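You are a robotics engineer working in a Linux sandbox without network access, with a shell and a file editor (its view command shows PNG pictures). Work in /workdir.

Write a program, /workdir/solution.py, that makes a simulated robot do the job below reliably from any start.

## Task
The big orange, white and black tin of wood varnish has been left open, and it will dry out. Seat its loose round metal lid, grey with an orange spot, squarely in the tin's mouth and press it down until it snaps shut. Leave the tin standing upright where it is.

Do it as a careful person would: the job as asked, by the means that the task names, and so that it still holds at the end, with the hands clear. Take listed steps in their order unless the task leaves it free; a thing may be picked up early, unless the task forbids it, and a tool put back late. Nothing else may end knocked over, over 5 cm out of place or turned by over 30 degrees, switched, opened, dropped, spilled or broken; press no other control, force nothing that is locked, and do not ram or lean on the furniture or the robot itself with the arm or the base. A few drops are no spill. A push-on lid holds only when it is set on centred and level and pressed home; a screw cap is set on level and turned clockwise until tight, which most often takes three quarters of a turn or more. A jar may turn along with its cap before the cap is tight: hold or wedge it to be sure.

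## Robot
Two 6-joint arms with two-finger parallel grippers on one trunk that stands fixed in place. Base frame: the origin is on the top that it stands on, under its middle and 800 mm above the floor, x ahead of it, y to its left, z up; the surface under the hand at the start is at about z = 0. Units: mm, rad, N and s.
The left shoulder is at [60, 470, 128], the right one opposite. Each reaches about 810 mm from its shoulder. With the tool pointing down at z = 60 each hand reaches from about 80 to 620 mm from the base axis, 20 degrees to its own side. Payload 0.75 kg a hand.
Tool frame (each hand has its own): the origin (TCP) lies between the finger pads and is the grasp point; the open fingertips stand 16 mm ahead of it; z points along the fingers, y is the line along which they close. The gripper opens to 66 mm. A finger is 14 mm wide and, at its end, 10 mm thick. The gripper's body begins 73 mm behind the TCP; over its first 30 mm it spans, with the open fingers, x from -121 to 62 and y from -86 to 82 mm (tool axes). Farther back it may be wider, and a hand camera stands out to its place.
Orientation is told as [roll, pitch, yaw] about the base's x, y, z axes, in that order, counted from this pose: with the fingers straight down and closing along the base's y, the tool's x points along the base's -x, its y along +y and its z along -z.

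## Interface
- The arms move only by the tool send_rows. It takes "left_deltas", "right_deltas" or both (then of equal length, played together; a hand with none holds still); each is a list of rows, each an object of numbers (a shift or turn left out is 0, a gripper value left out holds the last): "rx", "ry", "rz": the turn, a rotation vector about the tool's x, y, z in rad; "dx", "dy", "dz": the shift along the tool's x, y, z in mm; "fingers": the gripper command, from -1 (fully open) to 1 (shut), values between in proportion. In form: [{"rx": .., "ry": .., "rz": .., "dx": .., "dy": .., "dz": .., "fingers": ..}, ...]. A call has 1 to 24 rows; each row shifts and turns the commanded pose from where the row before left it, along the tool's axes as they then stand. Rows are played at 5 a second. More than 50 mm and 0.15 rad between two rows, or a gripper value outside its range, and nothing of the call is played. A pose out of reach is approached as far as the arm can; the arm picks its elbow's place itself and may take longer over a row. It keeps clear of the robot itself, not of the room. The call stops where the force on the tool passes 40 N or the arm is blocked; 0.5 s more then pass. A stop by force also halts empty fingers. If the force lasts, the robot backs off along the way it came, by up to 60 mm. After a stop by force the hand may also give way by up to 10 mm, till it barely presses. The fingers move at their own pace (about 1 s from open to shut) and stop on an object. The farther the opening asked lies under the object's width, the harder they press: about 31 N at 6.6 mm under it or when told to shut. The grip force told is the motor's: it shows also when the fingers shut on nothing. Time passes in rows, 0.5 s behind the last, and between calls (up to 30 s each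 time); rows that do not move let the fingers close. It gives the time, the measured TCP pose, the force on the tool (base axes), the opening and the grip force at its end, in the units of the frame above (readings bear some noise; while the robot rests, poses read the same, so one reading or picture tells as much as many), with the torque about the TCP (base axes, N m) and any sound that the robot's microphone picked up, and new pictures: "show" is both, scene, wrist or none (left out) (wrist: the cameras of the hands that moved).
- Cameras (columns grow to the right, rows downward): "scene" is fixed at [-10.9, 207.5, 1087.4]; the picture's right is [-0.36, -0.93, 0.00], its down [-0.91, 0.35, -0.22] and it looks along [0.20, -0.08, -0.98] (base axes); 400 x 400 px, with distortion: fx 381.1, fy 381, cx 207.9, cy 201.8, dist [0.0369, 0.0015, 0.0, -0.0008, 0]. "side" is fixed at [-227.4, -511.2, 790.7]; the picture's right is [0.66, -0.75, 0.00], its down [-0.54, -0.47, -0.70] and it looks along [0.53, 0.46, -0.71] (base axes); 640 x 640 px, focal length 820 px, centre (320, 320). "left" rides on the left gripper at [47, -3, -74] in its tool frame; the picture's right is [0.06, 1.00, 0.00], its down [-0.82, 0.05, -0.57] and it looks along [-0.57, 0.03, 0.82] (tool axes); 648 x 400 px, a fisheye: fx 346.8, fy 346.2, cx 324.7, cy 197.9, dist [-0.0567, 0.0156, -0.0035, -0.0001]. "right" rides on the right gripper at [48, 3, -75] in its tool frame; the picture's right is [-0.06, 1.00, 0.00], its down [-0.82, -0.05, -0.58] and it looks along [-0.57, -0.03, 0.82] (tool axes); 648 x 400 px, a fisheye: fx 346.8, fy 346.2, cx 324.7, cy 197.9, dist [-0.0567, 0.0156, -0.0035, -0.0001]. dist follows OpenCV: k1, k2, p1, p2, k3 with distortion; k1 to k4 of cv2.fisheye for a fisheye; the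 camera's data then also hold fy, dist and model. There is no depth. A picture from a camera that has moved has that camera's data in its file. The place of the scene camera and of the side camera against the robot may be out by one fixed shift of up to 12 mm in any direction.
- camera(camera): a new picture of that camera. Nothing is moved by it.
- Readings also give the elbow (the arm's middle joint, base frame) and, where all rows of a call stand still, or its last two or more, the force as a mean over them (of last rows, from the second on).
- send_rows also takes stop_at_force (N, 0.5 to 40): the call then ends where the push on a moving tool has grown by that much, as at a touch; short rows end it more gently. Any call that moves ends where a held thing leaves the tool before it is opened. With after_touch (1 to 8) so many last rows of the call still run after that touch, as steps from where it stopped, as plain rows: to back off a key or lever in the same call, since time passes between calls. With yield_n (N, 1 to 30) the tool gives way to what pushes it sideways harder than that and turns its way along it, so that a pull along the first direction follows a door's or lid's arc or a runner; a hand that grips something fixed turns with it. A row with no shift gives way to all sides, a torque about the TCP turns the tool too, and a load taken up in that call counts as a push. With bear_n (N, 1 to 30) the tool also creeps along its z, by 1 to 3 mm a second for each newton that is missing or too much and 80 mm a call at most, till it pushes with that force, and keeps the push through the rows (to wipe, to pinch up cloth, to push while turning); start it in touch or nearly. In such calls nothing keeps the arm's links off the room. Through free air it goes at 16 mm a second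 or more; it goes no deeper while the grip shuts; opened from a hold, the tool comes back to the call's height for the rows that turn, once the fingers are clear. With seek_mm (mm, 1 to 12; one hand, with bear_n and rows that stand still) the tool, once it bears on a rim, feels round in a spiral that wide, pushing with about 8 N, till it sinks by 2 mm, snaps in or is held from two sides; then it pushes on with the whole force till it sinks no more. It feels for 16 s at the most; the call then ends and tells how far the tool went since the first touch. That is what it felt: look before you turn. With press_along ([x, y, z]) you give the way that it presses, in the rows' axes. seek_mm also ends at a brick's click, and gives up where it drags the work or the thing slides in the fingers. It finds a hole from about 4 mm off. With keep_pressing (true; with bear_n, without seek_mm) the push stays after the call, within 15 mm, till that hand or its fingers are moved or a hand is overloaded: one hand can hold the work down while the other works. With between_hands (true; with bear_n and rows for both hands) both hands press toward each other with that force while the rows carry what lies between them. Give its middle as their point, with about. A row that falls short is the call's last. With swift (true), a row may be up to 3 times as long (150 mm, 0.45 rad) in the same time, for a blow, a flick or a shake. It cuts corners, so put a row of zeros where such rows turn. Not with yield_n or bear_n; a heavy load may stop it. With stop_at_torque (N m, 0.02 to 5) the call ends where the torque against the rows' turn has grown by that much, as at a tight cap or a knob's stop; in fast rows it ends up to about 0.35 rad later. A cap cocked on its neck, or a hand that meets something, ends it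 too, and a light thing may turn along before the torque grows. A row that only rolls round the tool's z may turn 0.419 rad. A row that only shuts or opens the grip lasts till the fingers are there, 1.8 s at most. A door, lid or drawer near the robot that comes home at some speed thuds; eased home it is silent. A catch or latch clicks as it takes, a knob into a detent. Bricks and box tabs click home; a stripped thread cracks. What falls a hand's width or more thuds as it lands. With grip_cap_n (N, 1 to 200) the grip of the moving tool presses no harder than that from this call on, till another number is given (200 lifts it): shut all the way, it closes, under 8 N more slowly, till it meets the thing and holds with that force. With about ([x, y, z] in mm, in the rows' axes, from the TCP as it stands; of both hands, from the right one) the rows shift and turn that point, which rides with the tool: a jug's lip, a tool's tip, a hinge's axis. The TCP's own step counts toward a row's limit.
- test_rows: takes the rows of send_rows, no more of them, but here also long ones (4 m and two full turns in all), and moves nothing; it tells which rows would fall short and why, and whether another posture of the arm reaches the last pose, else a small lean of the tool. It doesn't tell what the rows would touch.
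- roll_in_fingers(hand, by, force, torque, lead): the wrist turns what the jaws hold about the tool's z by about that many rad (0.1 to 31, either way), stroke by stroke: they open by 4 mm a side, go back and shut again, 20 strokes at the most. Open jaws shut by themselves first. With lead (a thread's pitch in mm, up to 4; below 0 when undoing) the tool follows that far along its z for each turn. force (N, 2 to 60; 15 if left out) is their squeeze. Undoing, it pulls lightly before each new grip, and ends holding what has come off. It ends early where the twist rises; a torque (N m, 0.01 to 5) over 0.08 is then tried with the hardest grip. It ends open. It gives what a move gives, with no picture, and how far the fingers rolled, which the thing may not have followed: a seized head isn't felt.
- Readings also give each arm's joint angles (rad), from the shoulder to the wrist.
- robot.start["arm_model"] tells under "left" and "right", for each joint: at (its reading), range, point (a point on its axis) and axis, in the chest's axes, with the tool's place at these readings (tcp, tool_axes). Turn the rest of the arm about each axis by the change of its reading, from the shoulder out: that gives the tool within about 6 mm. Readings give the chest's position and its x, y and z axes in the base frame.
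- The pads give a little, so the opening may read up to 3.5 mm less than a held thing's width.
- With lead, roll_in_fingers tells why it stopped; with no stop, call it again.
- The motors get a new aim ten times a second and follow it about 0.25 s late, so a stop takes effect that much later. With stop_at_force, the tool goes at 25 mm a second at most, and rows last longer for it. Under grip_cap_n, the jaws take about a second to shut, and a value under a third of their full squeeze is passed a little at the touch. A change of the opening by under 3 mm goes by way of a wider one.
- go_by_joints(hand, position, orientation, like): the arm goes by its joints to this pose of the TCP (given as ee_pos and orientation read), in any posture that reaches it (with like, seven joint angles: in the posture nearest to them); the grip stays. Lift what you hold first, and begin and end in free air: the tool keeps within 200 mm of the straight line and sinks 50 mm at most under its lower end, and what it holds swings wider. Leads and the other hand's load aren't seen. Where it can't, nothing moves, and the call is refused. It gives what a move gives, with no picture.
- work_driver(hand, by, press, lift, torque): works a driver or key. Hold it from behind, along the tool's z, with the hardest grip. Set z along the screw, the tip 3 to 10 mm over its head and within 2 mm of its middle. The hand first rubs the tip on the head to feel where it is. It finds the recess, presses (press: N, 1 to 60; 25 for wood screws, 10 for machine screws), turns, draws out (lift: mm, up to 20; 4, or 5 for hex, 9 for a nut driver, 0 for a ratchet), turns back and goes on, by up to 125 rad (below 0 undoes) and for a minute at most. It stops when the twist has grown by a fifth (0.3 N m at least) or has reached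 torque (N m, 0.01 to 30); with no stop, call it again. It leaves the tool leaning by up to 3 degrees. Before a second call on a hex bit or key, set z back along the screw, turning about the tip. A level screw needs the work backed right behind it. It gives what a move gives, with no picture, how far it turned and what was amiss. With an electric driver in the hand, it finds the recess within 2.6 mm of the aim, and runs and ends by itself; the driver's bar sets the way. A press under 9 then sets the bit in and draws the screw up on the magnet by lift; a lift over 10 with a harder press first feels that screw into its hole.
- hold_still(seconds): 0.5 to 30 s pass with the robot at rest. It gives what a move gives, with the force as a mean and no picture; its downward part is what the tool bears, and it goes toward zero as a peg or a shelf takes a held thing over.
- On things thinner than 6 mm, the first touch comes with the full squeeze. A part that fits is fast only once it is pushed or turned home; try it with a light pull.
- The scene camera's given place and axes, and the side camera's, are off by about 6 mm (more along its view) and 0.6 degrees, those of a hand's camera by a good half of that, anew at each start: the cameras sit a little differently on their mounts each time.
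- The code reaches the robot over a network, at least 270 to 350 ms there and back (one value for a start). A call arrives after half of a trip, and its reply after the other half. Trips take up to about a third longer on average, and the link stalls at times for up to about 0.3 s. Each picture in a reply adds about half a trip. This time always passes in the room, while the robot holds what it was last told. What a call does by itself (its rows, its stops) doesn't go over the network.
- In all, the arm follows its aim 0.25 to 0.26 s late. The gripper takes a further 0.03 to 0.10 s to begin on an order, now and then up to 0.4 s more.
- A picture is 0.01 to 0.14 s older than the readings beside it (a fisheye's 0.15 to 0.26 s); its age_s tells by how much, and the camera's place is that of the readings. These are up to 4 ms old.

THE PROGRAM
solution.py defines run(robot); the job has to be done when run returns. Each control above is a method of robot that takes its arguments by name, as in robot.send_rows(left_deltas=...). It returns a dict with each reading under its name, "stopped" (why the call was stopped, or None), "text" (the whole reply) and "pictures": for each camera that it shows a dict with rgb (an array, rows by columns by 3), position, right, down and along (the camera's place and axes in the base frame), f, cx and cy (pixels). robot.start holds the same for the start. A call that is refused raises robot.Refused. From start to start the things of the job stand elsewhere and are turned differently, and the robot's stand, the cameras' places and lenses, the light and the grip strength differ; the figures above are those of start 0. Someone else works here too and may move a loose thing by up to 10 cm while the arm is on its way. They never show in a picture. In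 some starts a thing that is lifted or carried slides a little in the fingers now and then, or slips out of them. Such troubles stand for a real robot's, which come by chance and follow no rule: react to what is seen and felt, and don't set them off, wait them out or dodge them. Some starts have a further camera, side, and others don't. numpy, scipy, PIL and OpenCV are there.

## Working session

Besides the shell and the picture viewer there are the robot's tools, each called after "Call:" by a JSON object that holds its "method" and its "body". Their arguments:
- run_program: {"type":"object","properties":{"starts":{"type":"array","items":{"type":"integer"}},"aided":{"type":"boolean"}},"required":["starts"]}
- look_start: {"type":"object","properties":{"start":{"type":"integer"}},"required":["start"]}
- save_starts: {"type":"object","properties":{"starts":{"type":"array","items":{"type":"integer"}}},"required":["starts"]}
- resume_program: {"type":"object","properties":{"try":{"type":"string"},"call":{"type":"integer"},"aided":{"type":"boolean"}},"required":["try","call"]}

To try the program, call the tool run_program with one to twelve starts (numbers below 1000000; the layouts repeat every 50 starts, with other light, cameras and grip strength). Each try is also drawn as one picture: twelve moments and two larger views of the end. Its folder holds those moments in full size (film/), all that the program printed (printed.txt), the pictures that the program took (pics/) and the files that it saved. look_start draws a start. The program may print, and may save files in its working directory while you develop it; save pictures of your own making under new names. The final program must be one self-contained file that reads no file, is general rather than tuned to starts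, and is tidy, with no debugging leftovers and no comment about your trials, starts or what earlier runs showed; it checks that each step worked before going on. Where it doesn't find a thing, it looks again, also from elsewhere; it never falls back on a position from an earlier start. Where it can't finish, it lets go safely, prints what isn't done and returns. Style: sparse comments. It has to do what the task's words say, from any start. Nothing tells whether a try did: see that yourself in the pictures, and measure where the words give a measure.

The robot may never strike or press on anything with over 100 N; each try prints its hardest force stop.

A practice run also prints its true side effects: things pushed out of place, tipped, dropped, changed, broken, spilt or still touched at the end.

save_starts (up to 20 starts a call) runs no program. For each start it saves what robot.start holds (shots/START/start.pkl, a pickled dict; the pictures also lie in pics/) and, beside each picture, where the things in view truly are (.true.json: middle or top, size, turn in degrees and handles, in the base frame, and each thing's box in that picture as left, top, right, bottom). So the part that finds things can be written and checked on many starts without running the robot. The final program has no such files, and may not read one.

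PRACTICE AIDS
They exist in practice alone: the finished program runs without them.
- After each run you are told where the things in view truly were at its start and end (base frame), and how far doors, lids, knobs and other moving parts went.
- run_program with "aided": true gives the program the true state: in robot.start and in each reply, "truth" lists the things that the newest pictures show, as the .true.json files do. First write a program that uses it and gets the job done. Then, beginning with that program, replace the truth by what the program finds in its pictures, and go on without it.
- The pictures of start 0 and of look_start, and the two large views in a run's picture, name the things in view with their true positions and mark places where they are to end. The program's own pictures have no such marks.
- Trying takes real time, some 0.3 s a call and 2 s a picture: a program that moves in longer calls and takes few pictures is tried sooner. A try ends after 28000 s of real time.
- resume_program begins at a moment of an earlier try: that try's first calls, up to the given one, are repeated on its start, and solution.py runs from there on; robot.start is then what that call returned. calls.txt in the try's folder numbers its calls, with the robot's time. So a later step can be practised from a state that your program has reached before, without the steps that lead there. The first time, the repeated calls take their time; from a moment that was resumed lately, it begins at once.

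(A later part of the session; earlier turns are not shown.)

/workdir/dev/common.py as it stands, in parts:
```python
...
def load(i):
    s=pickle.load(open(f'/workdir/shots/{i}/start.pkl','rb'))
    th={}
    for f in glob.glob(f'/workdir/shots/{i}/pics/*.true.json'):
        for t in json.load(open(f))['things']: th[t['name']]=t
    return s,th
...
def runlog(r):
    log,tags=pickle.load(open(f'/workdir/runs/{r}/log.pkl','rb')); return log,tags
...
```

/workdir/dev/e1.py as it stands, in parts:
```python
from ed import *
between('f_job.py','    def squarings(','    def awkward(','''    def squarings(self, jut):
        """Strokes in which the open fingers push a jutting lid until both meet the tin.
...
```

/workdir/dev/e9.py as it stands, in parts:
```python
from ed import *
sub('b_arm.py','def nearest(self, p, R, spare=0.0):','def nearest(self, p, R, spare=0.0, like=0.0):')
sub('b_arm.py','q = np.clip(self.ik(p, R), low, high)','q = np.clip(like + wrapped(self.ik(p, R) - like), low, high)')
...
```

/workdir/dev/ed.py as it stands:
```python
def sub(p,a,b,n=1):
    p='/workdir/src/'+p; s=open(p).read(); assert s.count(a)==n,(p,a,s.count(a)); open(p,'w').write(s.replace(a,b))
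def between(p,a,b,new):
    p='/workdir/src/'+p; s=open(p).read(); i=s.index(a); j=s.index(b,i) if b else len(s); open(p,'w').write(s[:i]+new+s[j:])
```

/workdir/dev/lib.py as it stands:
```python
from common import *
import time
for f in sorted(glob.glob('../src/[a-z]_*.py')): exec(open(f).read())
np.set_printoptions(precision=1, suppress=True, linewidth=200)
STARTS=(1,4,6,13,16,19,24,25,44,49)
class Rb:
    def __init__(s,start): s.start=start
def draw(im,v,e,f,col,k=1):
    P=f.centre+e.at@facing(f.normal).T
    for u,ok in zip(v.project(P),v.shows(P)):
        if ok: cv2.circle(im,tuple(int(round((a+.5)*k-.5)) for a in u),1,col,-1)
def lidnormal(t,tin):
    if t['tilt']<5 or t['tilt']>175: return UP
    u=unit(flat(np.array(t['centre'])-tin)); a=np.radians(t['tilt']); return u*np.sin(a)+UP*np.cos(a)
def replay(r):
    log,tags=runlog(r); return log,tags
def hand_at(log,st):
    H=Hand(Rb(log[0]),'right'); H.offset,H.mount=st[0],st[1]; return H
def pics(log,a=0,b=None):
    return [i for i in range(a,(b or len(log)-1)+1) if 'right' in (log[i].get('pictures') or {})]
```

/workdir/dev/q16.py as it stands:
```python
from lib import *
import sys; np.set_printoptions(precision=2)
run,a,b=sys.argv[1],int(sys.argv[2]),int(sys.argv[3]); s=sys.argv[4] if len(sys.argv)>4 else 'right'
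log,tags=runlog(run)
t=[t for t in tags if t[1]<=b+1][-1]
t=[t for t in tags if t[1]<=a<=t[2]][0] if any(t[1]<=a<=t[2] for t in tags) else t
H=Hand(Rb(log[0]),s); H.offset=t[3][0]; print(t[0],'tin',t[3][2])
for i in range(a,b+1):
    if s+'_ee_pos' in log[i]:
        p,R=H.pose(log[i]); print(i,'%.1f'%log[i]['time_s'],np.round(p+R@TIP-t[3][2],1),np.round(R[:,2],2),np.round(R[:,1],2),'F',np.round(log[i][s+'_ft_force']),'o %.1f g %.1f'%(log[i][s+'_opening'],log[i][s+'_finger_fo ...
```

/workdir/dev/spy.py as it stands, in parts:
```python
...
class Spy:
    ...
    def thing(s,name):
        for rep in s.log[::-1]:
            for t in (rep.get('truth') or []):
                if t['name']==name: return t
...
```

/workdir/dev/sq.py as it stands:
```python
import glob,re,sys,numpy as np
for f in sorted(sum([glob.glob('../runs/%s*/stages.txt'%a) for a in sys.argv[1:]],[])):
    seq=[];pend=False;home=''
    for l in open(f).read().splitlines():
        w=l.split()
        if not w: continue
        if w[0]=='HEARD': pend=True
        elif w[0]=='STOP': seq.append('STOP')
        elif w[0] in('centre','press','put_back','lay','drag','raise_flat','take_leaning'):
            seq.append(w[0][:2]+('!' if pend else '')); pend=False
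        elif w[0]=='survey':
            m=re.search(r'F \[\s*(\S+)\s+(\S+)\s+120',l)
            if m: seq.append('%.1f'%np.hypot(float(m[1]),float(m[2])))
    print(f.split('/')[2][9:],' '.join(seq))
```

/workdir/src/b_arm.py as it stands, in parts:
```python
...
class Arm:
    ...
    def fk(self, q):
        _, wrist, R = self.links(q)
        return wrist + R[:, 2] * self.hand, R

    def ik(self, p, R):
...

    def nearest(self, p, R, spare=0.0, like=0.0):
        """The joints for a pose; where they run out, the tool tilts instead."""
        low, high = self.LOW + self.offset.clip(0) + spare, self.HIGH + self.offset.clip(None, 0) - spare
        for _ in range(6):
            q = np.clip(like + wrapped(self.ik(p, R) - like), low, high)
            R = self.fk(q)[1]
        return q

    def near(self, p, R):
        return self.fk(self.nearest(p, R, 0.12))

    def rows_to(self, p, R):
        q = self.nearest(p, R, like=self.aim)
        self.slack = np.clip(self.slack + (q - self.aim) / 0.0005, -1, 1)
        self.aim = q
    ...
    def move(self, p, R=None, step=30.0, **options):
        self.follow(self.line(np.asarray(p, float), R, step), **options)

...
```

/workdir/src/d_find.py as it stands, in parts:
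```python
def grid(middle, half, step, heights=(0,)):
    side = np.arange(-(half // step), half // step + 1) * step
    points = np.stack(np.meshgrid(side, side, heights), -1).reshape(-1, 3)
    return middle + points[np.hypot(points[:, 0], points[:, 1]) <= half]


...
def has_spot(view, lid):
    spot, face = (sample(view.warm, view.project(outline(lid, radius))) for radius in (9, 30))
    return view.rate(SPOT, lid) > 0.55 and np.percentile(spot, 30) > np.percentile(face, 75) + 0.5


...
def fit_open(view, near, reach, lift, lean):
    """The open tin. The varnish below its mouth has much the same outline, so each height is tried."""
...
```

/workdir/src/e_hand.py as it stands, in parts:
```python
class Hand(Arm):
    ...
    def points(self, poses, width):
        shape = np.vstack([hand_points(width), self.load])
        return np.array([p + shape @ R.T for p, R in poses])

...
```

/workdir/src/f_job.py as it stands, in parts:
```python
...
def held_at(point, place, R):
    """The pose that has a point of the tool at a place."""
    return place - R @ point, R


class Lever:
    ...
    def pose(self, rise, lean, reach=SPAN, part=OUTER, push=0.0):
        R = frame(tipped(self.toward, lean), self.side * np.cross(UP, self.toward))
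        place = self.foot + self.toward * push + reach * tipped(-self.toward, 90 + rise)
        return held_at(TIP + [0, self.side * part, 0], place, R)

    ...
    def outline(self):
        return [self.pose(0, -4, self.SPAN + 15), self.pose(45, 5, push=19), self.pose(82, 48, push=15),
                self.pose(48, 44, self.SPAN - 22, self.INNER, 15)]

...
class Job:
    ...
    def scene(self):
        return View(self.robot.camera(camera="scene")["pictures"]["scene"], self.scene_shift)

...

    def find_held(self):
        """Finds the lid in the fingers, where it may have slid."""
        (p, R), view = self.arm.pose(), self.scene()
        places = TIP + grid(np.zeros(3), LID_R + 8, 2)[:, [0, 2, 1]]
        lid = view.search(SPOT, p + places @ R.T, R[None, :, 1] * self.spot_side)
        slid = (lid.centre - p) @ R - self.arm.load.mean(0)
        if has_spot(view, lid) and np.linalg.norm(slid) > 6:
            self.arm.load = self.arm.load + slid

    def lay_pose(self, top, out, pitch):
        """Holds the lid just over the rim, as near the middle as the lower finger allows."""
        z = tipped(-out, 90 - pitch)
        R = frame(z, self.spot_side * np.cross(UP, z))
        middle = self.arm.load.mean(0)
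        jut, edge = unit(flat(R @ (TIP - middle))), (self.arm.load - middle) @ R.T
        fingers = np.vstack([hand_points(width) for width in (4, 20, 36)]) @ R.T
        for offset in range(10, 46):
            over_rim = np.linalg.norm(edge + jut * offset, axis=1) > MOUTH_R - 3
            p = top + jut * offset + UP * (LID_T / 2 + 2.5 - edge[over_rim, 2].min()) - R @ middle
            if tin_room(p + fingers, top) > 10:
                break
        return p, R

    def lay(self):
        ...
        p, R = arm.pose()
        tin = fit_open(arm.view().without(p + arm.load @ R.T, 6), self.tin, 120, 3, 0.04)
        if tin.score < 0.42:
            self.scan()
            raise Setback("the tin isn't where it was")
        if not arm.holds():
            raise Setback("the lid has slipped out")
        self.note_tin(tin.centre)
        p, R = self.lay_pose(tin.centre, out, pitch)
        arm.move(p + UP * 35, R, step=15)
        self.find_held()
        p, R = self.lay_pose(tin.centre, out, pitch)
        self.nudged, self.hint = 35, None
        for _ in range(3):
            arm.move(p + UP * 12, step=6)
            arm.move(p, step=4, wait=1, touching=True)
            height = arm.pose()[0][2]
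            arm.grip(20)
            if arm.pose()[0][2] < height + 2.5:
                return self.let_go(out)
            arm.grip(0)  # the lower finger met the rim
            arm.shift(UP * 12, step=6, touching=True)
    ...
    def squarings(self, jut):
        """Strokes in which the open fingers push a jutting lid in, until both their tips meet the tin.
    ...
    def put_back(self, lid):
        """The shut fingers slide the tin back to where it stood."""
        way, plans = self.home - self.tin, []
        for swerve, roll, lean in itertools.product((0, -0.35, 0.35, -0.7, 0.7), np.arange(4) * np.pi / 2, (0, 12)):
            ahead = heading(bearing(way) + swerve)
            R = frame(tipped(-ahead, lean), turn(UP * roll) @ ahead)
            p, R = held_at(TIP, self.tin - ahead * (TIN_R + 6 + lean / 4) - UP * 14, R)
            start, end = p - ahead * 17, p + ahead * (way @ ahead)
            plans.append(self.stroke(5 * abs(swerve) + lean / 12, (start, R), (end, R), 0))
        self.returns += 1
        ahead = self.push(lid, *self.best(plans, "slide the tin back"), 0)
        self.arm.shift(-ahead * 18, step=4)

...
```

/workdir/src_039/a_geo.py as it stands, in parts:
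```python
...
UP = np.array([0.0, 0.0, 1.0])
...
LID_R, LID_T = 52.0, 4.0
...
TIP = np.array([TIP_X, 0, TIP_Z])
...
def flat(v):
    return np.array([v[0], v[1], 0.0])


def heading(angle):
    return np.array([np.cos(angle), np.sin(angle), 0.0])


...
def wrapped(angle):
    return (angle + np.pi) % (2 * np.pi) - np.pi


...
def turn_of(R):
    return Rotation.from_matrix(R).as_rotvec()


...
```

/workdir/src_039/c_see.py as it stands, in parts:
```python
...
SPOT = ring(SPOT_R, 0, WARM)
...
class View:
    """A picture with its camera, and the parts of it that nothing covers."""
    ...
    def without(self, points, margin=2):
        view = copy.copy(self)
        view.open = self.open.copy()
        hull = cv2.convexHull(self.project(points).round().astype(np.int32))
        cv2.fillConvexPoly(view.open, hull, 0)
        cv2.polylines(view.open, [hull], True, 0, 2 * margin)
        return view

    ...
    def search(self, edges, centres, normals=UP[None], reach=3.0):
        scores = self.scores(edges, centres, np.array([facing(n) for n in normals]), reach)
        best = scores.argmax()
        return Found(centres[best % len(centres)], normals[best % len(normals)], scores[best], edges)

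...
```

```bash
cd /workdir/dev; python3 sq.py 043; cat ../runs/043_start25805/stages.txt | cut -c1-150; python3 q16.py 043_start25805 33 42;  OMP_NUM_THREADS=1 python3 q15.py 043
```

```text
25805 ta la 36.1 STOP ce dr ra la 32.9 ce 2.1 2.1 pr! 0.6 pu 0.8
26221 dr ra la 26.8 ce 0.0 pr! 0.4 pu 0.5
27001 ta la 36.7 ce 0.6 pr! 0.2 pu 0.4
27113 ta la 30.7 ce 1.1 pr! 0.5
27214 ta la 23.6 ce 1.0 pr! 0.4 pu 0.6
27320 ta la 21.0 ce 4.3 ce 0.5 pr! 0.5 pu 0.2
27425 ta la 31.6 ce 0.7 pr! 0.3
27529 ta la 40.8 ce 0.7 pr! 0.4
27643 ta la 33.7 ce! 2.1 pr 2.7 pu 2.5
27745 ta la 32.1 ce 0.7 pr! 0.6 pu 0.6
prepare 8 off [ 0.  -0.4  0.1 -0.2  1.5  2.4]
survey 16 F [ 33.1 -62.6  52. ] t72 home [1.8 1.3] | [ 33. -63.  49.] t70
look_close 17 fix [ 1.   0.  -2.2] 0.84
take_leaning 22 open 2.8
held nominal [29.5  0.  40. ] slid [-6.  0. -9.] sc 0.92 True rel [ 36.2 -18.7  54.4] true [ 30. -17.  48.]
lay 33 
survey 36 F [ 33.6 -13.2 120. ] t0 home [2.7 0.1] | [ 33. -14. 119.] t0
STOP 39 stopped in row 10 (right hand): the force on the tool passed its limit at 40 N (the readings are fro
look_close 39 
centre 39 
survey 43 B [106.9 -76.4   3. ] t1 home [ 1.7 -0.6] | [107. -76.   2.] t180
look_close 45 fix [-1.5 -1.7  1.9] 0.87
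drag 54 
survey 57 B [  33. -105.    3.] t0 home [ 4.8 -2. ] | [  33. -106.    2.] t180
look_close 60 fix [-3.8 -1.5 -0.7] 0.55
raise_flat 75 open 2.5
held nominal [ 3.5  0.  47. ] slid [-12.  -0.  -2.] sc 0.92 True rel [-10.1 -32.7  44.4] true [ -7. -28.  37.]
lay 86 
survey 89 F [ 19.  -26.8 120. ] t1 home [-4.2 18.5] | [ 19. -27. 119.] t0
look_close 90 fix [-1.2 -0.4 -0.1] 0.92
centre 95 
survey 97 F [ -2.    0.6 120. ] t0 home [-8.4 22. ] | [ -3.   1. 119.] t0
prepare 106 off [-0.  -0.2 -0.2 -0.6  2.7 -2.1]
survey 107 F [ -2.    0.5 120. ] t0 home [-9.  21.7] | [ -3.   1. 119.] t0
look_close 108 fix [0.3 0.3 0.7] 0.92
HEARD 121 snap
press 124 
survey 126 F [ -0.3   0.5 120. ] t0 home [-4.3 20.3] | [  0.   0. 119.] t0
look_close 127 fix [-0.3  0.3  1.7] 0.92
put_back 132 
survey 134 F [ -0.6   0.5 120. ] t0 home [ 0.5 -2. ] | [  0.   0. 119.] t0
lay tin [178.19  37.7  117.  ]
33 115.6 [ 69.6 -62.5  16.5] [-0.25  0.94 -0.23] [-0.06  0.22  0.97] F [10. 10. -8.] o 52.0 g 0.1 [ 0.78  0.47  0.34  1.8   1.05 -0.81]  []
34 117.5 [ 70.3 -62.6 106.3] [-0.25  0.94 -0.23] [-0.06  0.22  0.97] F [-1.  0. -9.] o 52.0 g 0.1 [ 0.78  0.28  0.24  1.62  1.01 -0.47]  []
35 123.4 [-41.  -28.2  90.6] [-0.26  0.24 -0.94] [-0.05 -0.97 -0.24] F [ -6. -18.  -9.] o 65.8 g 0.1 [ 1.28  0.5  -0.55  0.32  1.46 -1.86]  []
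36 126.5 [-23.9  -9.9 140.5] [ 0.21  0.18 -0.96] [ 0.65 -0.76  0.01] F [ -2. -23. -13.] o 65.8 g 0.1 [ 1.47  0.59 -0.88 -0.2   1.65 -2.42]  ['right']
37 133.4 [-73.2  -6.1  47.6] [-0.9  -0.15 -0.41] [-0.42  0.09  0.9 ] F [1. 1. 3.] o 65.8 g 0.0 [ 1.15  1.25 -1.34  1.13  2.14 -0.01]  []
38 139.0 [  5.8 -21.6  64.8] [-1.   -0.   -0.08] [-0.07  0.52  0.85] F [-16. -22.   2.] o 65.8 g 0.2 [ 0.96  1.31 -1.29  1.45  2.17  0.46]  []
39 141.7 [  7.5 -25.6  44.7] [-0.94  0.04 -0.34] [-0.34  0.07  0.94] F [1. 1. 4.] o 60.2 g 0.1 [ 0.97  1.16 -1.11  1.14  2.08 -0.21]  ['right']
40 144.9 [ 42.5 -25.   72.2] [-0.99  0.1   0.13] [0.17 0.67 0.73] F [-2. -3.  2.] o 58.9 g 0.0 [ 0.89  1.34 -1.21  1.65  2.16  0.68]  []
41 146.8 [ 44.  -24.1 165.5] [-0.94  0.16  0.31] [0.3  0.83 0.46] F [20. 24. -4.] o 58.9 g 0.0 [ 0.89  1.17 -1.05  1.87  2.09  1.1 ]  []
42 152.6 [ 13.1 -23.1 144.6] [-0.05  0.28 -0.96] [0.98 0.18 0.  ] F [ 7. 17.  7.] o 65.6 g 0.1 [ 1.25  0.53 -0.79  0.13  1.58  2.66]  []
25805 r lean 62 flip +1 z [141.  48.  65.  45.] adv [ 49.4 -79.9  -1.9] F [  0.   1. -14.   1.] | 34.5 > 21.0 25.3 tin 8.3 
25805 r lean 12 flip -1 z [-6. -9. -9.  7.] adv [48.1  2.   4.4] F [-1. 13. 15.  1.] | 32.8 > -1.7 1.2 tin 5.3 
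26221 r lean 13 flip +1 z [-11. -13. -13.  10.] adv [42.5  3.9  1.3] F [ 0.  9.  9. -0.] | 26.7 > 0.0 0.0 tin 8.4 
27001 r lean 12 flip -1 z [-9. -8. -8. 12.] adv [52.2  2.   3.1] F [ 2. 15. 16.  1.] | 36.7 > 0.1 -0.6 tin 7.5 
27113 r lean 13 flip -1 z [-12. -10. -10.  13.] adv [49.2  0.2  1.1] F [-1. 13. 11.  1.] | 30.7 > -0.2 1.1 tin 2.9 
27214 r lean 12 flip +1 z [-13.  -9.  -9.  13.] adv [40.   1.5  0.3] F [ 2. 14. 14.  0.] | 23.6 > 0.9 -0.3 tin 5.9 
27320 r lean 12 flip +1 z [-15. -12. -12.  12.] adv [39.8  1.2  1.3] F [-2. 12. 11. -2.] | 21.0 > 4.3 -0.2 tin 3.5 
27320 r lean 13 flip +1 z [-13. -10. -10.  16.] adv [23.1  1.1  0.7] F [ 0. 12. 12. -2.] | 4.3 > -0.4 0.3 tin 3.7 
27425 r lean 12 flip +1 z [-10.  -7.  -7.  13.] adv [46.9  3.   1.9] F [ 2. 17. 16.  1.] | 31.6 > 0.6 -0.3 tin 6.8 
27529 r lean 13 flip -1 z [ -9.  -9. -10.  11.] adv [54.8  0.8  5.3] F [-1.  8. 12.  2.] | 40.8 > -0.4 0.6 tin 4.5 
27643 r lean 12 flip -1 z [-12. -12. -12.   5.] adv [50.   3.   1.9] F [-2. 13. 13.  0.] | 33.7 > 2.1 -0.2 tin 8.4 !
27745 r lean 13 flip +1 z [-11. -12. -12.   9.] adv [47.5  3.6  2.8] F [ 2. 14. 14.  2.] | 32.1 > -0.2 -0.7 tin 7.3 
```

View /workdir/runs/043_start25805/film.png

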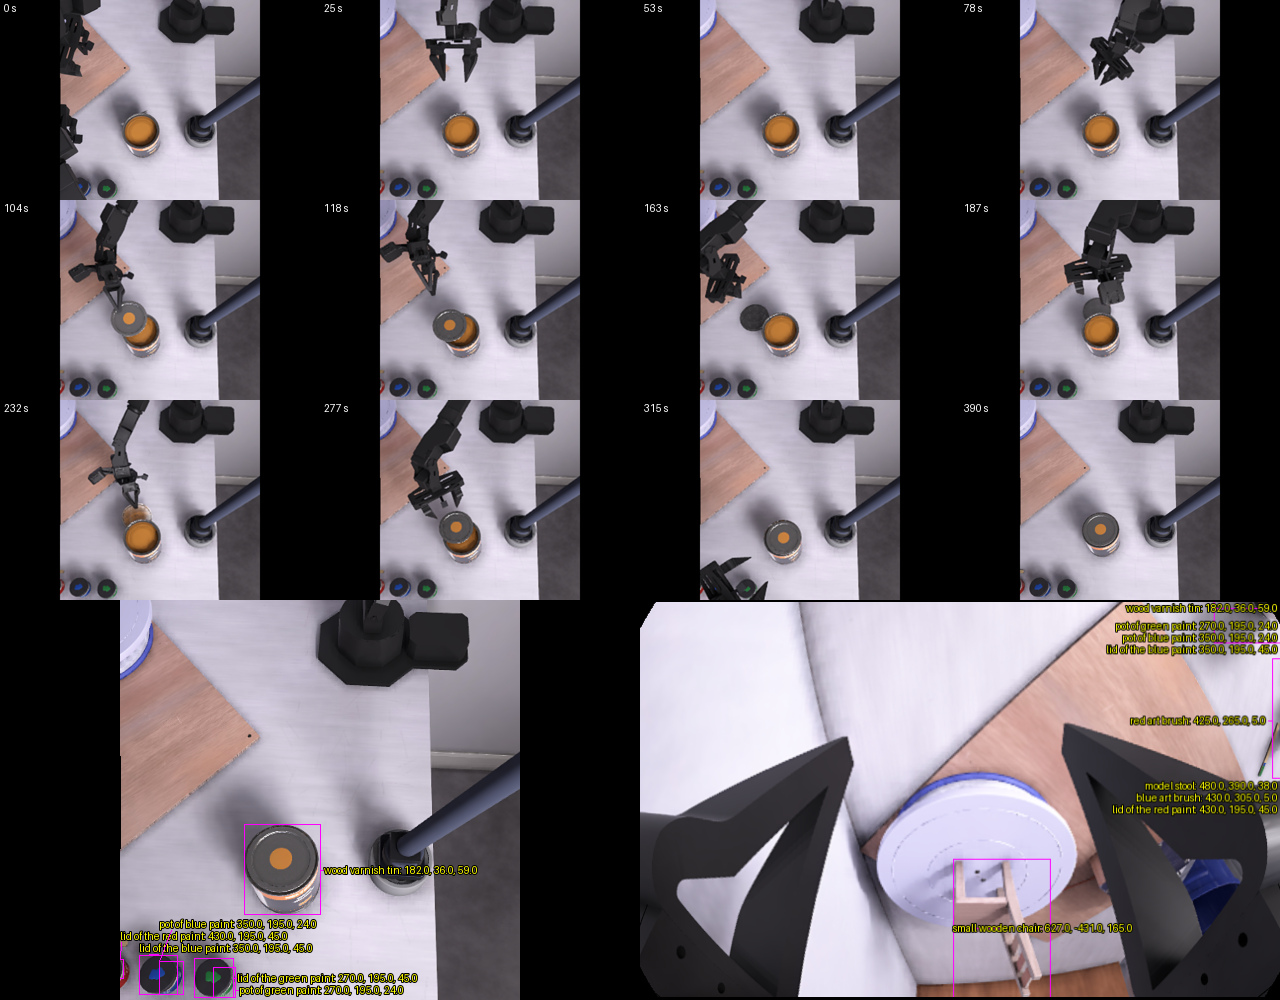

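```bash
cd /workdir/dev; python3 - <<'EOF'
from ed import *
between('b_arm.py','    def nearest(self','    def near(self','''    def nearest(self, p, R, spare=0.0, like=0.0):
        """The joints for a pose; where they run out, the tool tilts instead."""
        low, high = self.LOW + self.offset.clip(0) + spare, self.HIGH + self.offset.clip(None, 0) - spare
        q = like + wrapped(self.ik(p, R) - like)
        if (q == q.clip(low, high)).all():
            return q

        def misses(q):
            place, axes = self.fk(q)
            return np.r_[place - p, 40 * turn_of(R.T @ axes)]

        return least_squares(misses, q.clip(low, high), bounds=(low, high), max_nfev=25).x

''')
sub('f_job.py','''        for swerve, roll, lean in itertools.product((0, -0.35, 0.35, -0.7, 0.7), np.arange(4) * np.pi / 2, (0, 12)):''',
'''        for swerve, roll, lean in itertools.product((0, -0.35, 0.35, -0.7, 0.7), np.arange(8) * np.pi / 4, (0, 12, 24)):''')
sub('f_job.py','''5 * abs(swerve) + lean / 12, (start''','''5 * abs(swerve) + lean / 12 + abs(np.sin(2 * roll)) / 2, (start''')
sub('f_job.py','''        p, R = self.lay_pose(tin.centre, out, pitch)
        arm.move(p + UP * 35, R, step=15)
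        self.find_held()
        p, R = self.lay_pose(tin.centre, out, pitch)
''','''        self.find_held()
        p, R = self.lay_pose(tin.centre, out, pitch)
        arm.move(p + UP * 30, R, step=15)
''')
between('f_job.py','    def find_held(self):','    def lay_pose(','''    def find_held(self):
        """Finds the lid in the fingers, where it may have slid, by its place against the tin."""
        arm, view = self.arm, self.scene()
        p, R = arm.pose()
        places = TIP + grid(np.zeros(3), LID_R + 8, 2)[:, [0, 2, 1]]
        lid = view.search(SPOT, p + places @ R.T, R[None, :, 1] * self.spot_side)
        if not has_spot(view, lid):
            return
        tin = fit_open(view.without(outline(lid, LID_R), 1), self.tin, 20, 1, 0.01)
        seen = lid.centre + (self.tin - tin.centre) * (tin.score > 0.5)
        slid = ((seen - p) @ R - arm.load.mean(0)) * [1, 0, 1]
        if np.linalg.norm(slid) > 6:
            arm.load = arm.load + slid

''')
EOF
cat > spy2.py <<'EOF'


_fh=Job.find_held
def _fh2(self):
    b=self.robot; before=self.arm.load.mean(0); n=len(b.log)
    _fh(self)
    (p,R)=self.arm.pose(); view=View(b.log[-1]['pictures']['scene'],self.scene_shift)
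    places = TIP + grid(np.zeros(3), LID_R + 8, 2)[:, [0, 2, 1]]
    lid = view.search(SPOT, p + places @ R.T, R[None, :, 1] * self.spot_side)
    tin = fit_open(view.without(outline(lid, LID_R), 1), self.tin, 20, 1, 0.01)
    m='held nominal %s slid %s sc %.2f %s tin %.2f %s rel %s'%(before,self.arm.load.mean(0)-before,lid.score,has_spot(view,lid),tin.score,tin.centre-self.tin,lid.centre-tin.centre)
    T,L=b.thing('wood varnish tin'),b.thing('lid')
    if T and L: m+=' true %s'%(np.array(L['centre'])-flat(T['centre'])-UP*117)
    b.lines.append(m)
Job.find_held=_fh2
EOF
./b.sh spy.py spy2.py; awk 'length>120' ../src/*.py
cat > q21.py <<'EOF'
from lib import *
import time
log,tags=runlog('043_start25805')
J=Job(Rb(log[0])); rng=np.random.default_rng(0); rows=[]; t0=time.time()
for k in range(150):
    J.tin=np.array([rng.uniform(50,210),rng.uniform(-260,80),117.]); jut=heading(rng.uniform(-3.2,3.2))*30
    for cost,(start,end) in J.squarings(jut):
        if cost<6 and rng.random()<.3:
            R=start[1]; p,R=held_at(TIP,J.tin+jut-R[:,2]*110,R); p2,R2=J.arm.near(p,R)
            rows.append((np.linalg.norm(p2-p),np.degrees(np.linalg.norm(turn_of(R.T@R2))),J.arm.points([(p2,R2)],66)[...,2].min()))
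rows=np.array(rows); print(len(rows),(rows[:,1]>.01).sum(),np.percentile(rows,[0,50,90,99,100],axis=0),time.time()-t0)
EOF
OMP_NUM_THREADS=1 python3 q21.py
```

```text
557 25 [[  0.    0.  215.5]
 [  0.    0.  222.9]
 [  0.    0.  224.8]
 [  0.6   4.8 224.8]
 [  1.5  10.  224.8]] 6.867357015609741
```

Call:
{"method": "run_program", "body": {"starts": [25805,27320,27529,27643,26112,27810,27933,28035], "aided": true}}

```text
start 25805: the program ran to its end; ended at 252 s after 80 calls; force stops 0; side effects: none; picture: runs/044_start25805/film.png
truly, at the start (base frame, mm): wood varnish tin middle [181.0, 38.0, 59.0], turned -139.0 degrees; lid of the blue paint middle [350.0, 195.0, 45.0], turned 180.0 degrees; lid of the green paint middle [270.0, 195.0, 45.0], turned 180.0 degrees; lid of the red paint middle [430.0, 195.0, 45.0], turned 180.0 degrees; pot of blue paint middle [350.0, 195.0, 24.0], turned 180.0 degrees; pot of green paint middle [270.0, 195.0, 24.0], turned 180.0 degrees; pot of red paint middle [430.0, 195.0, 24.0], turned 180.0 degrees; lid middle [214.0, -25.0, 49.0], turned -159.0 degrees; red elbow wire middle [557.0, -2.0, 147.0]; rinsing glass middle [265.0, 305.0, 46.0], turned 180.0 degrees; stirring stick middle [480.0, 145.0, 2.0], turned -4.0 degrees; teach arm upper link middle [563.0, 8.0, 127.0], turned to -0.0 degrees (shut 0.0, open 60.0); teach arm fore link middle [554.0, -18.0, 90.0], turned to 0.0 degrees (shut 0.0, open 100.0); red art brush middle [425.0, 265.0, 5.0], turned 3.0 degrees; red wrist wire middle [540.0, -6.0, 48.0]; blue art brush middle [430.0, 305.0, 5.0], turned -3.0 degrees
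truly, at the end (base frame, mm): wood varnish tin middle [184.0, 36.0, 59.0], turned -138.0 degrees; model table middle [310.0, 425.0, 51.0], turned 172.0 degrees; paint mixing cup middle [260.0, 535.0, 23.0], turned 180.0 degrees; model stool middle [480.0, 390.0, 38.0], turned -168.0 degrees; rinsing glass middle [265.0, 305.0, 46.0], turned 180.0 degrees; plywood offcut middle [410.0, 595.0, 5.0], turned -145.0 degrees; beeswax block middle [275.0, 640.0, 11.0], turned -85.0 degrees; small wooden chair middle [627.0, -431.0, 165.0], turned 174.0 degrees; blue art brush middle [430.0, 305.0, 5.0], turned -3.0 degrees; plywood offcut middle [385.0, 650.0, 5.0], turned 160.0 degrees; lid of the blue paint middle [350.0, 195.0, 45.0], turned 180.0 degrees; lid of the green paint middle [270.0, 195.0, 45.0], turned 180.0 degrees; red art brush middle [425.0, 265.0, 5.0], turned 3.0 degrees; lid of the red paint middle [430.0, 195.0, 45.0], turned 180.0 degrees; pot of blue paint middle [350.0, 195.0, 24.0], turned 180.0 degrees; pot of green paint middle [270.0, 195.0, 24.0], turned 180.0 degrees
truly, parts that move: teach arm upper link turns from 0 (shut) to 60 (open) degrees: -0 at the start, -0 to -0 on the way, -0 at the end; teach arm fore link turns from 0 (shut) to 100 (open) degrees: 0 at the start, 0 to 0 on the way, 0 at the end; teach arm hand turns from 0 (shut) to 110 (open) degrees: 0 at the start, 0 to 0 on the way, 0 at the end; teach arm swivel turns from 0 (shut) to -45 (open) degrees: -0 at the start, -0 to -0 on the way, -0 at the end; turntable plate turns from 0 (shut) to 90 (open) degrees: 0 at the start, 0 to 0 on the way, 0 at the end
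The lid is shut.
take lay cent cent pres

start 27320: the program ran to its end; ended at 166 s after 56 calls; force stops 0; side effects: none; picture: runs/044_start27320/film.png
truly, at the start (base frame, mm): wood varnish tin middle [141.0, -183.0, 59.0], turned 177.0 degrees; model table middle [310.0, 375.0, 51.0], turned 172.0 degrees; plywood offcut middle [410.0, 545.0, 5.0], turned -145.0 degrees; model stool middle [480.0, 340.0, 38.0], turned -168.0 degrees; paint mixing cup middle [260.0, 485.0, 23.0], turned -180.0 degrees; plywood offcut middle [385.0, 600.0, 5.0], turned 160.0 degrees; beeswax block middle [275.0, 590.0, 11.0], turned -85.0 degrees; battery charger middle [520.0, 600.0, 14.0], turned -90.0 degrees; blue art brush middle [430.0, 255.0, 5.0], turned -3.0 degrees; rinsing glass middle [265.0, 255.0, 46.0], turned 180.0 degrees; sanding block middle [425.0, 710.0, 15.0], turned -176.0 degrees; charging lead middle [602.0, 360.0, 2.0]; sponge middle [275.0, 705.0, 16.0]; red art brush middle [425.0, 215.0, 5.0], turned 3.0 degrees; battery charger cord middle [574.0, 692.0, 11.0]; battery charger plug middle [628.0, 715.0, 78.0], turned -90.0 degrees
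truly, at the end (base frame, mm): wood varnish tin middle [137.0, -182.0, 59.0], turned 178.0 degrees; model table middle [310.0, 375.0, 51.0], turned 172.0 degrees; paint mixing cup middle [260.0, 485.0, 23.0], turned -180.0 degrees; model stool middle [480.0, 340.0, 38.0], turned -168.0 degrees; beeswax block middle [275.0, 590.0, 11.0], turned -85.0 degrees; plywood offcut middle [410.0, 545.0, 5.0], turned -145.0 degrees; rinsing glass middle [265.0, 255.0, 46.0], turned 180.0 degrees; plywood offcut middle [385.0, 600.0, 5.0], turned 160.0 degrees; small wooden chair middle [627.0, -481.0, 165.0], turned 174.0 degrees; lid middle [137.0, -182.0, 119.0], turned -157.0 degrees; blue art brush middle [430.0, 255.0, 5.0], turned -3.0 degrees; sponge middle [275.0, 705.0, 16.0]; turntable plate middle [624.0, -491.0, 72.0], turned to 0.0 degrees (shut 0.0, open 90.0); battery charger middle [520.0, 600.0, 14.0], turned -90.0 degrees; lid of the green paint middle [270.0, 145.0, 45.0], turned 180.0 degrees; lid of the blue paint middle [350.0, 145.0, 45.0], turned 180.0 degrees
truly, parts that move: turntable plate turns from 0 (shut) to 90 (open) degrees: 0 at the start, 0 to 0 on the way, 0 at the end; teach arm fore link turns from 0 (shut) to 100 (open) degrees: 0 at the start, 0 to 0 on the way, 0 at the end; teach arm upper link turns from 0 (shut) to 60 (open) degrees: -0 at the start, -0 to -0 on the way, -0 at the end; teach arm hand turns from 0 (shut) to 110 (open) degrees: 0 at the start, 0 to 0 on the way, 0 at the end
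The lid is shut.
take lay cent pres

start 27529: the program ran to its end; ended at 184 s after 62 calls; force stops 0; side effects: none; picture: runs/044_start27529/film.png
truly, at the start (base frame, mm): wood varnish tin middle [200.0, -12.0, 59.0], turned -23.0 degrees; lid of the blue paint middle [350.0, 145.0, 45.0], turned 180.0 degrees; lid of the green paint middle [270.0, 145.0, 45.0], turned 180.0 degrees; lid of the red paint middle [430.0, 145.0, 45.0], turned 180.0 degrees; pot of blue paint middle [350.0, 145.0, 24.0], turned 180.0 degrees; pot of green paint middle [270.0, 145.0, 24.0], turned 180.0 degrees; pot of red paint middle [430.0, 145.0, 24.0], turned 180.0 degrees; stirring stick middle [480.0, 95.0, 2.0], turned -4.0 degrees; red elbow wire middle [557.0, -52.0, 147.0]; green elbow wire middle [557.0, -51.0, 142.0]; teach arm upper link middle [563.0, -42.0, 127.0], turned to -0.0 degrees (shut 0.0, open 60.0); rinsing glass middle [265.0, 255.0, 46.0], turned 180.0 degrees; red art brush middle [425.0, 215.0, 5.0], turned 3.0 degrees; lid middle [207.0, -86.0, 48.0], turned -175.0 degrees; teach arm fore link middle [554.0, -68.0, 90.0], turned to 0.0 degrees (shut 0.0, open 100.0); teach arm swivel middle [587.0, -17.0, 85.0], turned to -0.0 degrees (shut 0.0, open -45.0)
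truly, at the end (base frame, mm): wood varnish tin middle [198.0, -10.0, 59.0], turned -23.0 degrees; model table middle [310.0, 375.0, 51.0], turned 172.0 degrees; paint mixing cup middle [260.0, 485.0, 23.0], turned 180.0 degrees; beeswax block middle [275.0, 590.0, 11.0], turned -85.0 degrees; model stool middle [480.0, 340.0, 38.0], turned -168.0 degrees; plywood offcut middle [410.0, 545.0, 5.0], turned -145.0 degrees; rinsing glass middle [265.0, 255.0, 46.0], turned 180.0 degrees; plywood offcut middle [385.0, 600.0, 5.0], turned 160.0 degrees; small wooden chair middle [627.0, -481.0, 165.0], turned 174.0 degrees; sponge middle [275.0, 705.0, 16.0]; turntable plate middle [623.0, -491.0, 72.0], turned to 0.0 degrees (shut 0.0, open 90.0); blue art brush middle [430.0, 255.0, 5.0], turned -3.0 degrees; battery charger middle [520.0, 600.0, 14.0], turned -90.0 degrees; sanding block middle [425.0, 710.0, 15.0], turned -176.0 degrees; lid of the green paint middle [270.0, 145.0, 45.0], turned 180.0 degrees; lid of the blue paint middle [350.0, 145.0, 45.0], turned 180.0 degrees
truly, parts that move: teach arm upper link turns from 0 (shut) to 60 (open) degrees: -0 at the start, -0 to -0 on the way, -0 at the end; teach arm fore link turns from 0 (shut) to 100 (open) degrees: 0 at the start, 0 to 0 on the way, 0 at the end; teach arm swivel turns from 0 (shut) to -45 (open) degrees: -0 at the start, -0 to -0 on the way, -0 at the end; turntable plate turns from 0 (shut) to 90 (open) degrees: 0 at the start, 0 to 0 on the way, 0 at the end; teach arm hand turns from 0 (shut) to 110 (open) degrees: 0 at the start, 0 to 0 on the way, 0 at the end
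The lid is shut.
take lay cent pres

start 27643: the program ran to its end; ended at 182 s after 62 calls; force stops 0; side effects: none; picture: runs/044_start27643/film.png
truly, at the start (base frame, mm): wood varnish tin middle [153.0, -29.0, 59.0], turned -147.0 degrees; lid middle [202.0, -66.0, 51.0], turned -139.0 degrees; lid of the green paint middle [270.0, 145.0, 45.0], turned 180.0 degrees; lid of the blue paint middle [350.0, 145.0, 45.0], turned 180.0 degrees; pot of green paint middle [270.0, 145.0, 24.0], turned 180.0 degrees; pot of blue paint middle [350.0, 145.0, 24.0], turned 180.0 degrees; lid of the red paint middle [430.0, 145.0, 45.0], turned 180.0 degrees; pot of red paint middle [430.0, 145.0, 24.0], turned 180.0 degrees; teach arm upper link middle [563.0, -42.0, 127.0], turned to -0.0 degrees (shut 0.0, open 60.0); stirring stick middle [480.0, 95.0, 2.0], turned -4.0 degrees; teach arm fore link middle [554.0, -68.0, 90.0], turned to 0.0 degrees (shut 0.0, open 100.0); rinsing glass middle [265.0, 255.0, 46.0], turned 180.0 degrees; red wrist wire middle [540.0, -56.0, 48.0]; teach arm hand middle [549.0, -51.0, 38.0], turned to 0.0 degrees (shut 0.0, open 110.0); teach arm swivel middle [587.0, -17.0, 85.0], turned to -0.0 degrees (shut 0.0, open -45.0); red art brush middle [425.0, 215.0, 5.0], turned 3.0 degrees
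truly, at the end (base frame, mm): wood varnish tin middle [154.0, -23.0, 59.0], turned -148.0 degrees; model table middle [310.0, 375.0, 51.0], turned 172.0 degrees; paint mixing cup middle [260.0, 485.0, 23.0], turned 180.0 degrees; model stool middle [480.0, 340.0, 38.0], turned -168.0 degrees; rinsing glass middle [265.0, 255.0, 46.0], turned 180.0 degrees; plywood offcut middle [385.0, 600.0, 5.0], turned 160.0 degrees; small wooden chair middle [627.0, -481.0, 165.0], turned 174.0 degrees; blue art brush middle [430.0, 255.0, 5.0], turned -3.0 degrees; turntable plate middle [623.0, -491.0, 72.0], turned to 0.0 degrees (shut 0.0, open 90.0); sanding block middle [425.0, 710.0, 15.0], turned -176.0 degrees; lid of the green paint middle [270.0, 145.0, 45.0], turned 180.0 degrees; lid of the blue paint middle [350.0, 145.0, 45.0], turned 180.0 degrees; red art brush middle [425.0, 215.0, 5.0], turned 3.0 degrees; lid of the red paint middle [430.0, 145.0, 45.0], turned 180.0 degrees; pot of green paint middle [270.0, 145.0, 24.0], turned 180.0 degrees; pot of blue paint middle [350.0, 145.0, 24.0], turned 180.0 degrees
truly, parts that move: teach arm upper link turns from 0 (shut) to 60 (open) degrees: -0 at the start, -0 to -0 on the way, -0 at the end; teach arm fore link turns from 0 (shut) to 100 (open) degrees: 0 at the start, 0 to 0 on the way, 0 at the end; teach arm hand turns from 0 (shut) to 110 (open) degrees: 0 at the start, 0 to 0 on the way, 0 at the end; teach arm swivel turns from 0 (shut) to -45 (open) degrees: -0 at the start, -0 to -0 on the way, -0 at the end; turntable plate turns from 0 (shut) to 90 (open) degrees: 0 at the start, 0 to 0 on the way, 0 at the end
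The lid is shut.
take lay cent pres

start 26112: the program ran to its end; ended at 216 s after 81 calls; force stops 0; side effects: none; picture: runs/044_start26112/film.png
truly, at the start (base frame, mm): wood varnish tin middle [62.0, -122.0, 59.0], turned -81.0 degrees; plywood offcut middle [410.0, 495.0, 5.0], turned -145.0 degrees; model table middle [310.0, 325.0, 51.0], turned 172.0 degrees; plywood offcut middle [385.0, 550.0, 5.0], turned 160.0 degrees; paint mixing cup middle [260.0, 435.0, 23.0], turned -180.0 degrees; beeswax block middle [275.0, 540.0, 11.0], turned -85.0 degrees; battery charger middle [520.0, 550.0, 14.0], turned -90.0 degrees; model stool middle [480.0, 290.0, 38.0], turned -168.0 degrees; sanding block middle [425.0, 660.0, 15.0], turned -176.0 degrees; sponge middle [275.0, 655.0, 16.0]; battery charger cord middle [574.0, 642.0, 11.0]; battery charger plug middle [628.0, 665.0, 78.0], turned -90.0 degrees; charging lead middle [602.0, 310.0, 2.0]; blue art brush middle [430.0, 205.0, 5.0], turned -3.0 degrees; rinsing glass middle [265.0, 205.0, 46.0], turned 180.0 degrees; red art brush middle [425.0, 165.0, 5.0], turned 3.0 degrees
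truly, at the end (base frame, mm): wood varnish tin middle [66.0, -124.0, 59.0], turned -82.0 degrees; model table middle [310.0, 325.0, 51.0], turned 172.0 degrees; paint mixing cup middle [260.0, 435.0, 23.0], turned -180.0 degrees; beeswax block middle [275.0, 540.0, 11.0], turned -85.0 degrees; plywood offcut middle [410.0, 495.0, 5.0], turned -145.0 degrees; plywood offcut middle [385.0, 550.0, 5.0], turned 160.0 degrees; model stool middle [480.0, 290.0, 38.0], turned -168.0 degrees; small wooden chair middle [627.0, -531.0, 165.0], turned 174.0 degrees; sponge middle [275.0, 655.0, 16.0]; rinsing glass middle [265.0, 205.0, 46.0], turned 180.0 degrees; battery charger middle [520.0, 550.0, 14.0], turned -90.0 degrees; sanding block middle [425.0, 660.0, 15.0], turned -176.0 degrees; turntable plate middle [624.0, -541.0, 72.0], turned to 0.0 degrees (shut 0.0, open 90.0); blue art brush middle [430.0, 205.0, 5.0], turned -3.0 degrees; red art brush middle [425.0, 165.0, 5.0], turned 3.0 degrees; lid of the green paint middle [270.0, 95.0, 45.0], turned 180.0 degrees
truly, parts that move: teach arm upper link turns from 0 (shut) to 60 (open) degrees: -0 at the start, -0 to -0 on the way, -0 at the end; teach arm fore link turns from 0 (shut) to 100 (open) degrees: 0 at the start, 0 to 0 on the way, 0 at the end; turntable plate turns from 0 (shut) to 90 (open) degrees: 0 at the start, 0 to 0 on the way, 0 at the end; teach arm hand turns from 0 (shut) to 110 (open) degrees: 0 at the start, 0 to 0 on the way, 0 at the end
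The lid is shut.
drag rais lay cent pres put_

start 27810: the program ran to its end; ended at 242 s after 88 calls; force stops 0; side effects: none; picture: runs/044_start27810/film.png
truly, at the start (base frame, mm): wood varnish tin middle [133.0, -34.0, 59.0], turned -5.0 degrees; lid of the green paint middle [270.0, 95.0, 45.0], turned 180.0 degrees; lid of the blue paint middle [350.0, 95.0, 45.0], turned 180.0 degrees; pot of green paint middle [270.0, 95.0, 24.0], turned 180.0 degrees; pot of blue paint middle [350.0, 95.0, 24.0], turned 180.0 degrees; lid of the red paint middle [430.0, 95.0, 45.0], turned 180.0 degrees; pot of red paint middle [430.0, 95.0, 24.0], turned 180.0 degrees; lid middle [200.0, -155.0, 2.0], turned 180.0 degrees; rinsing glass middle [265.0, 205.0, 46.0], turned 180.0 degrees; stirring stick middle [480.0, 45.0, 2.0], turned -4.0 degrees; teach arm upper link middle [563.0, -92.0, 127.0], turned to -0.0 degrees (shut 0.0, open 60.0); red art brush middle [425.0, 165.0, 5.0], turned 3.0 degrees; teach arm fore link middle [554.0, -117.0, 90.0], turned to 0.0 degrees (shut 0.0, open 100.0); teach arm hand middle [549.0, -101.0, 38.0], turned to 0.0 degrees (shut 0.0, open 110.0); teach arm swivel middle [587.0, -67.0, 85.0], turned to -0.0 degrees (shut 0.0, open -45.0); blue art brush middle [430.0, 205.0, 5.0], turned -3.0 degrees
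truly, at the end (base frame, mm): wood varnish tin middle [134.0, -37.0, 59.0], turned -2.0 degrees; model table middle [310.0, 325.0, 51.0], turned 172.0 degrees; paint mixing cup middle [260.0, 435.0, 23.0], turned -180.0 degrees; beeswax block middle [275.0, 540.0, 11.0], turned -85.0 degrees; plywood offcut middle [410.0, 495.0, 5.0], turned -145.0 degrees; plywood offcut middle [385.0, 550.0, 5.0], turned 160.0 degrees; model stool middle [480.0, 290.0, 38.0], turned -168.0 degrees; sponge middle [275.0, 655.0, 16.0]; small wooden chair middle [627.0, -531.0, 165.0], turned 174.0 degrees; battery charger middle [520.0, 550.0, 14.0], turned -90.0 degrees; sanding block middle [425.0, 660.0, 15.0], turned -176.0 degrees; rinsing glass middle [265.0, 205.0, 46.0], turned 180.0 degrees; turntable plate middle [624.0, -541.0, 72.0], turned to 0.0 degrees (shut 0.0, open 90.0); blue art brush middle [430.0, 205.0, 5.0], turned -3.0 degrees; red art brush middle [425.0, 165.0, 5.0], turned 3.0 degrees; battery charger cord middle [574.0, 642.0, 11.0]
truly, parts that move: teach arm upper link turns from 0 (shut) to 60 (open) degrees: -0 at the start, -0 to -0 on the way, -0 at the end; teach arm fore link turns from 0 (shut) to 100 (open) degrees: 0 at the start, 0 to 0 on the way, 0 at the end; teach arm hand turns from 0 (shut) to 110 (open) degrees: 0 at the start, 0 to 0 on the way, 0 at the end; teach arm swivel turns from 0 (shut) to -45 (open) degrees: -0 at the start, -0 to -0 on the way, -0 at the end; turntable plate turns from 0 (shut) to 90 (open) degrees: 0 at the start, 0 to 0 on the way, 0 at the end
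The lid is shut.
drag rais lay cent pres put_

start 27933: the program ran to its end; ended at 311 s after 102 calls; force stops 0; side effects: none; picture: runs/044_start27933/film.png
truly, at the start (base frame, mm): wood varnish tin middle [164.0, 40.0, 59.0], turned -1.0 degrees; lid of the blue paint middle [350.0, 145.0, 45.0], turned 180.0 degrees; lid of the green paint middle [270.0, 145.0, 45.0], turned 180.0 degrees; lid of the red paint middle [430.0, 145.0, 45.0], turned 180.0 degrees; pot of blue paint middle [350.0, 145.0, 24.0], turned 180.0 degrees; pot of green paint middle [270.0, 145.0, 24.0], turned 180.0 degrees; pot of red paint middle [430.0, 145.0, 24.0], turned 180.0 degrees; rinsing glass middle [265.0, 255.0, 46.0], turned 180.0 degrees; red elbow wire middle [557.0, -52.0, 147.0]; lid middle [200.0, -105.0, 2.0], turned 180.0 degrees; red art brush middle [425.0, 215.0, 5.0], turned 3.0 degrees; stirring stick middle [480.0, 95.0, 2.0], turned -4.0 degrees; teach arm upper link middle [563.0, -42.0, 127.0], turned to -0.0 degrees (shut 0.0, open 60.0); teach arm fore link middle [554.0, -68.0, 90.0], turned to 0.0 degrees (shut 0.0, open 100.0); blue art brush middle [430.0, 255.0, 5.0], turned -3.0 degrees; model table middle [310.0, 375.0, 51.0], turned 172.0 degrees
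truly, at the end (base frame, mm): wood varnish tin middle [162.0, 39.0, 59.0], turned -2.0 degrees; model table middle [310.0, 375.0, 51.0], turned 172.0 degrees; paint mixing cup middle [260.0, 485.0, 23.0], turned 180.0 degrees; beeswax block middle [275.0, 590.0, 11.0], turned -85.0 degrees; model stool middle [480.0, 340.0, 38.0], turned -168.0 degrees; plywood offcut middle [410.0, 545.0, 5.0], turned -145.0 degrees; rinsing glass middle [265.0, 255.0, 46.0], turned 180.0 degrees; plywood offcut middle [385.0, 600.0, 5.0], turned 160.0 degrees; small wooden chair middle [627.0, -481.0, 165.0], turned 174.0 degrees; sponge middle [275.0, 705.0, 16.0]; blue art brush middle [430.0, 255.0, 5.0], turned -3.0 degrees; battery charger middle [520.0, 600.0, 14.0], turned -90.0 degrees; turntable plate middle [623.0, -491.0, 72.0], turned to 0.0 degrees (shut 0.0, open 90.0); lid of the green paint middle [270.0, 145.0, 45.0], turned 180.0 degrees; lid of the blue paint middle [350.0, 145.0, 45.0], turned 180.0 degrees; red art brush middle [425.0, 215.0, 5.0], turned 3.0 degrees
truly, parts that move: teach arm upper link turns from 0 (shut) to 60 (open) degrees: -0 at the start, -0 to -0 on the way, -0 at the end; teach arm fore link turns from 0 (shut) to 100 (open) degrees: 0 at the start, 0 to 0 on the way, 0 at the end; teach arm hand turns from 0 (shut) to 110 (open) degrees: 0 at the start, 0 to 0 on the way, 0 at the end; teach arm swivel turns from 0 (shut) to -45 (open) degrees: -0 at the start, -0 to -0 on the way, -0 at the end; turntable plate turns from 0 (shut) to 90 (open) degrees: 0 at the start, 0 to 0 on the way, 0 at the end
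The lid is shut.
drag rais lay cent pres put_

start 28035: the program ran to its end; ended at 306 s after 102 calls; force stops 0; side effects: none; picture: runs/044_start28035/film.png
truly, at the start (base frame, mm): wood varnish tin middle [131.0, 61.0, 59.0], turned 25.0 degrees; red elbow wire middle [557.0, -2.0, 147.0]; lid of the blue paint middle [350.0, 195.0, 45.0], turned 180.0 degrees; green elbow wire middle [557.0, -1.0, 142.0]; lid of the green paint middle [270.0, 195.0, 45.0], turned 180.0 degrees; teach arm upper link middle [563.0, 8.0, 127.0], turned to -0.0 degrees (shut 0.0, open 60.0); lid of the red paint middle [430.0, 195.0, 45.0], turned 180.0 degrees; teach arm fore link middle [554.0, -18.0, 90.0], turned to 0.0 degrees (shut 0.0, open 100.0); rinsing glass middle [265.0, 305.0, 46.0], turned 180.0 degrees; pot of blue paint middle [350.0, 195.0, 24.0], turned 180.0 degrees; model table middle [310.0, 425.0, 51.0], turned 172.0 degrees; lid middle [200.0, -55.0, 2.0], turned 180.0 degrees; pot of green paint middle [270.0, 195.0, 24.0], turned 180.0 degrees; pot of red paint middle [430.0, 195.0, 24.0], turned 180.0 degrees; teach arm hand middle [549.0, -1.0, 38.0], turned to 0.0 degrees (shut 0.0, open 110.0); red art brush middle [425.0, 265.0, 5.0], turned 3.0 degrees
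truly, at the end (base frame, mm): wood varnish tin middle [132.0, 60.0, 59.0], turned 22.0 degrees; model table middle [310.0, 425.0, 51.0], turned 172.0 degrees; paint mixing cup middle [260.0, 535.0, 23.0], turned 180.0 degrees; model stool middle [480.0, 390.0, 38.0], turned -168.0 degrees; rinsing glass middle [265.0, 305.0, 46.0], turned 180.0 degrees; plywood offcut middle [410.0, 595.0, 5.0], turned -145.0 degrees; beeswax block middle [275.0, 640.0, 11.0], turned -85.0 degrees; blue art brush middle [430.0, 305.0, 5.0], turned -3.0 degrees; plywood offcut middle [385.0, 650.0, 5.0], turned 160.0 degrees; small wooden chair middle [627.0, -431.0, 165.0], turned 174.0 degrees; lid of the blue paint middle [350.0, 195.0, 45.0], turned 180.0 degrees; lid of the green paint middle [270.0, 195.0, 45.0], turned 180.0 degrees; red art brush middle [425.0, 265.0, 5.0], turned 3.0 degrees; lid of the red paint middle [430.0, 195.0, 45.0], turned 180.0 degrees; pot of blue paint middle [350.0, 195.0, 24.0], turned 180.0 degrees; pot of green paint middle [270.0, 195.0, 24.0], turned 180.0 degrees
truly, parts that move: teach arm upper link turns from 0 (shut) to 60 (open) degrees: -0 at the start, -0 to -0 on the way, -0 at the end; teach arm fore link turns from 0 (shut) to 100 (open) degrees: 0 at the start, 0 to 0 on the way, 0 at the end; teach arm hand turns from 0 (shut) to 110 (open) degrees: 0 at the start, 0 to 0 on the way, 0 at the end; teach arm swivel turns from 0 (shut) to -45 (open) degrees: -0 at the start, -0 to -0 on the way, -0 at the end; turntable plate turns from 0 (shut) to 90 (open) degrees: 0 at the start, 0 to 0 on the way, 0 at the end
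The lid is shut.
drag rais lay cent pres put_
```

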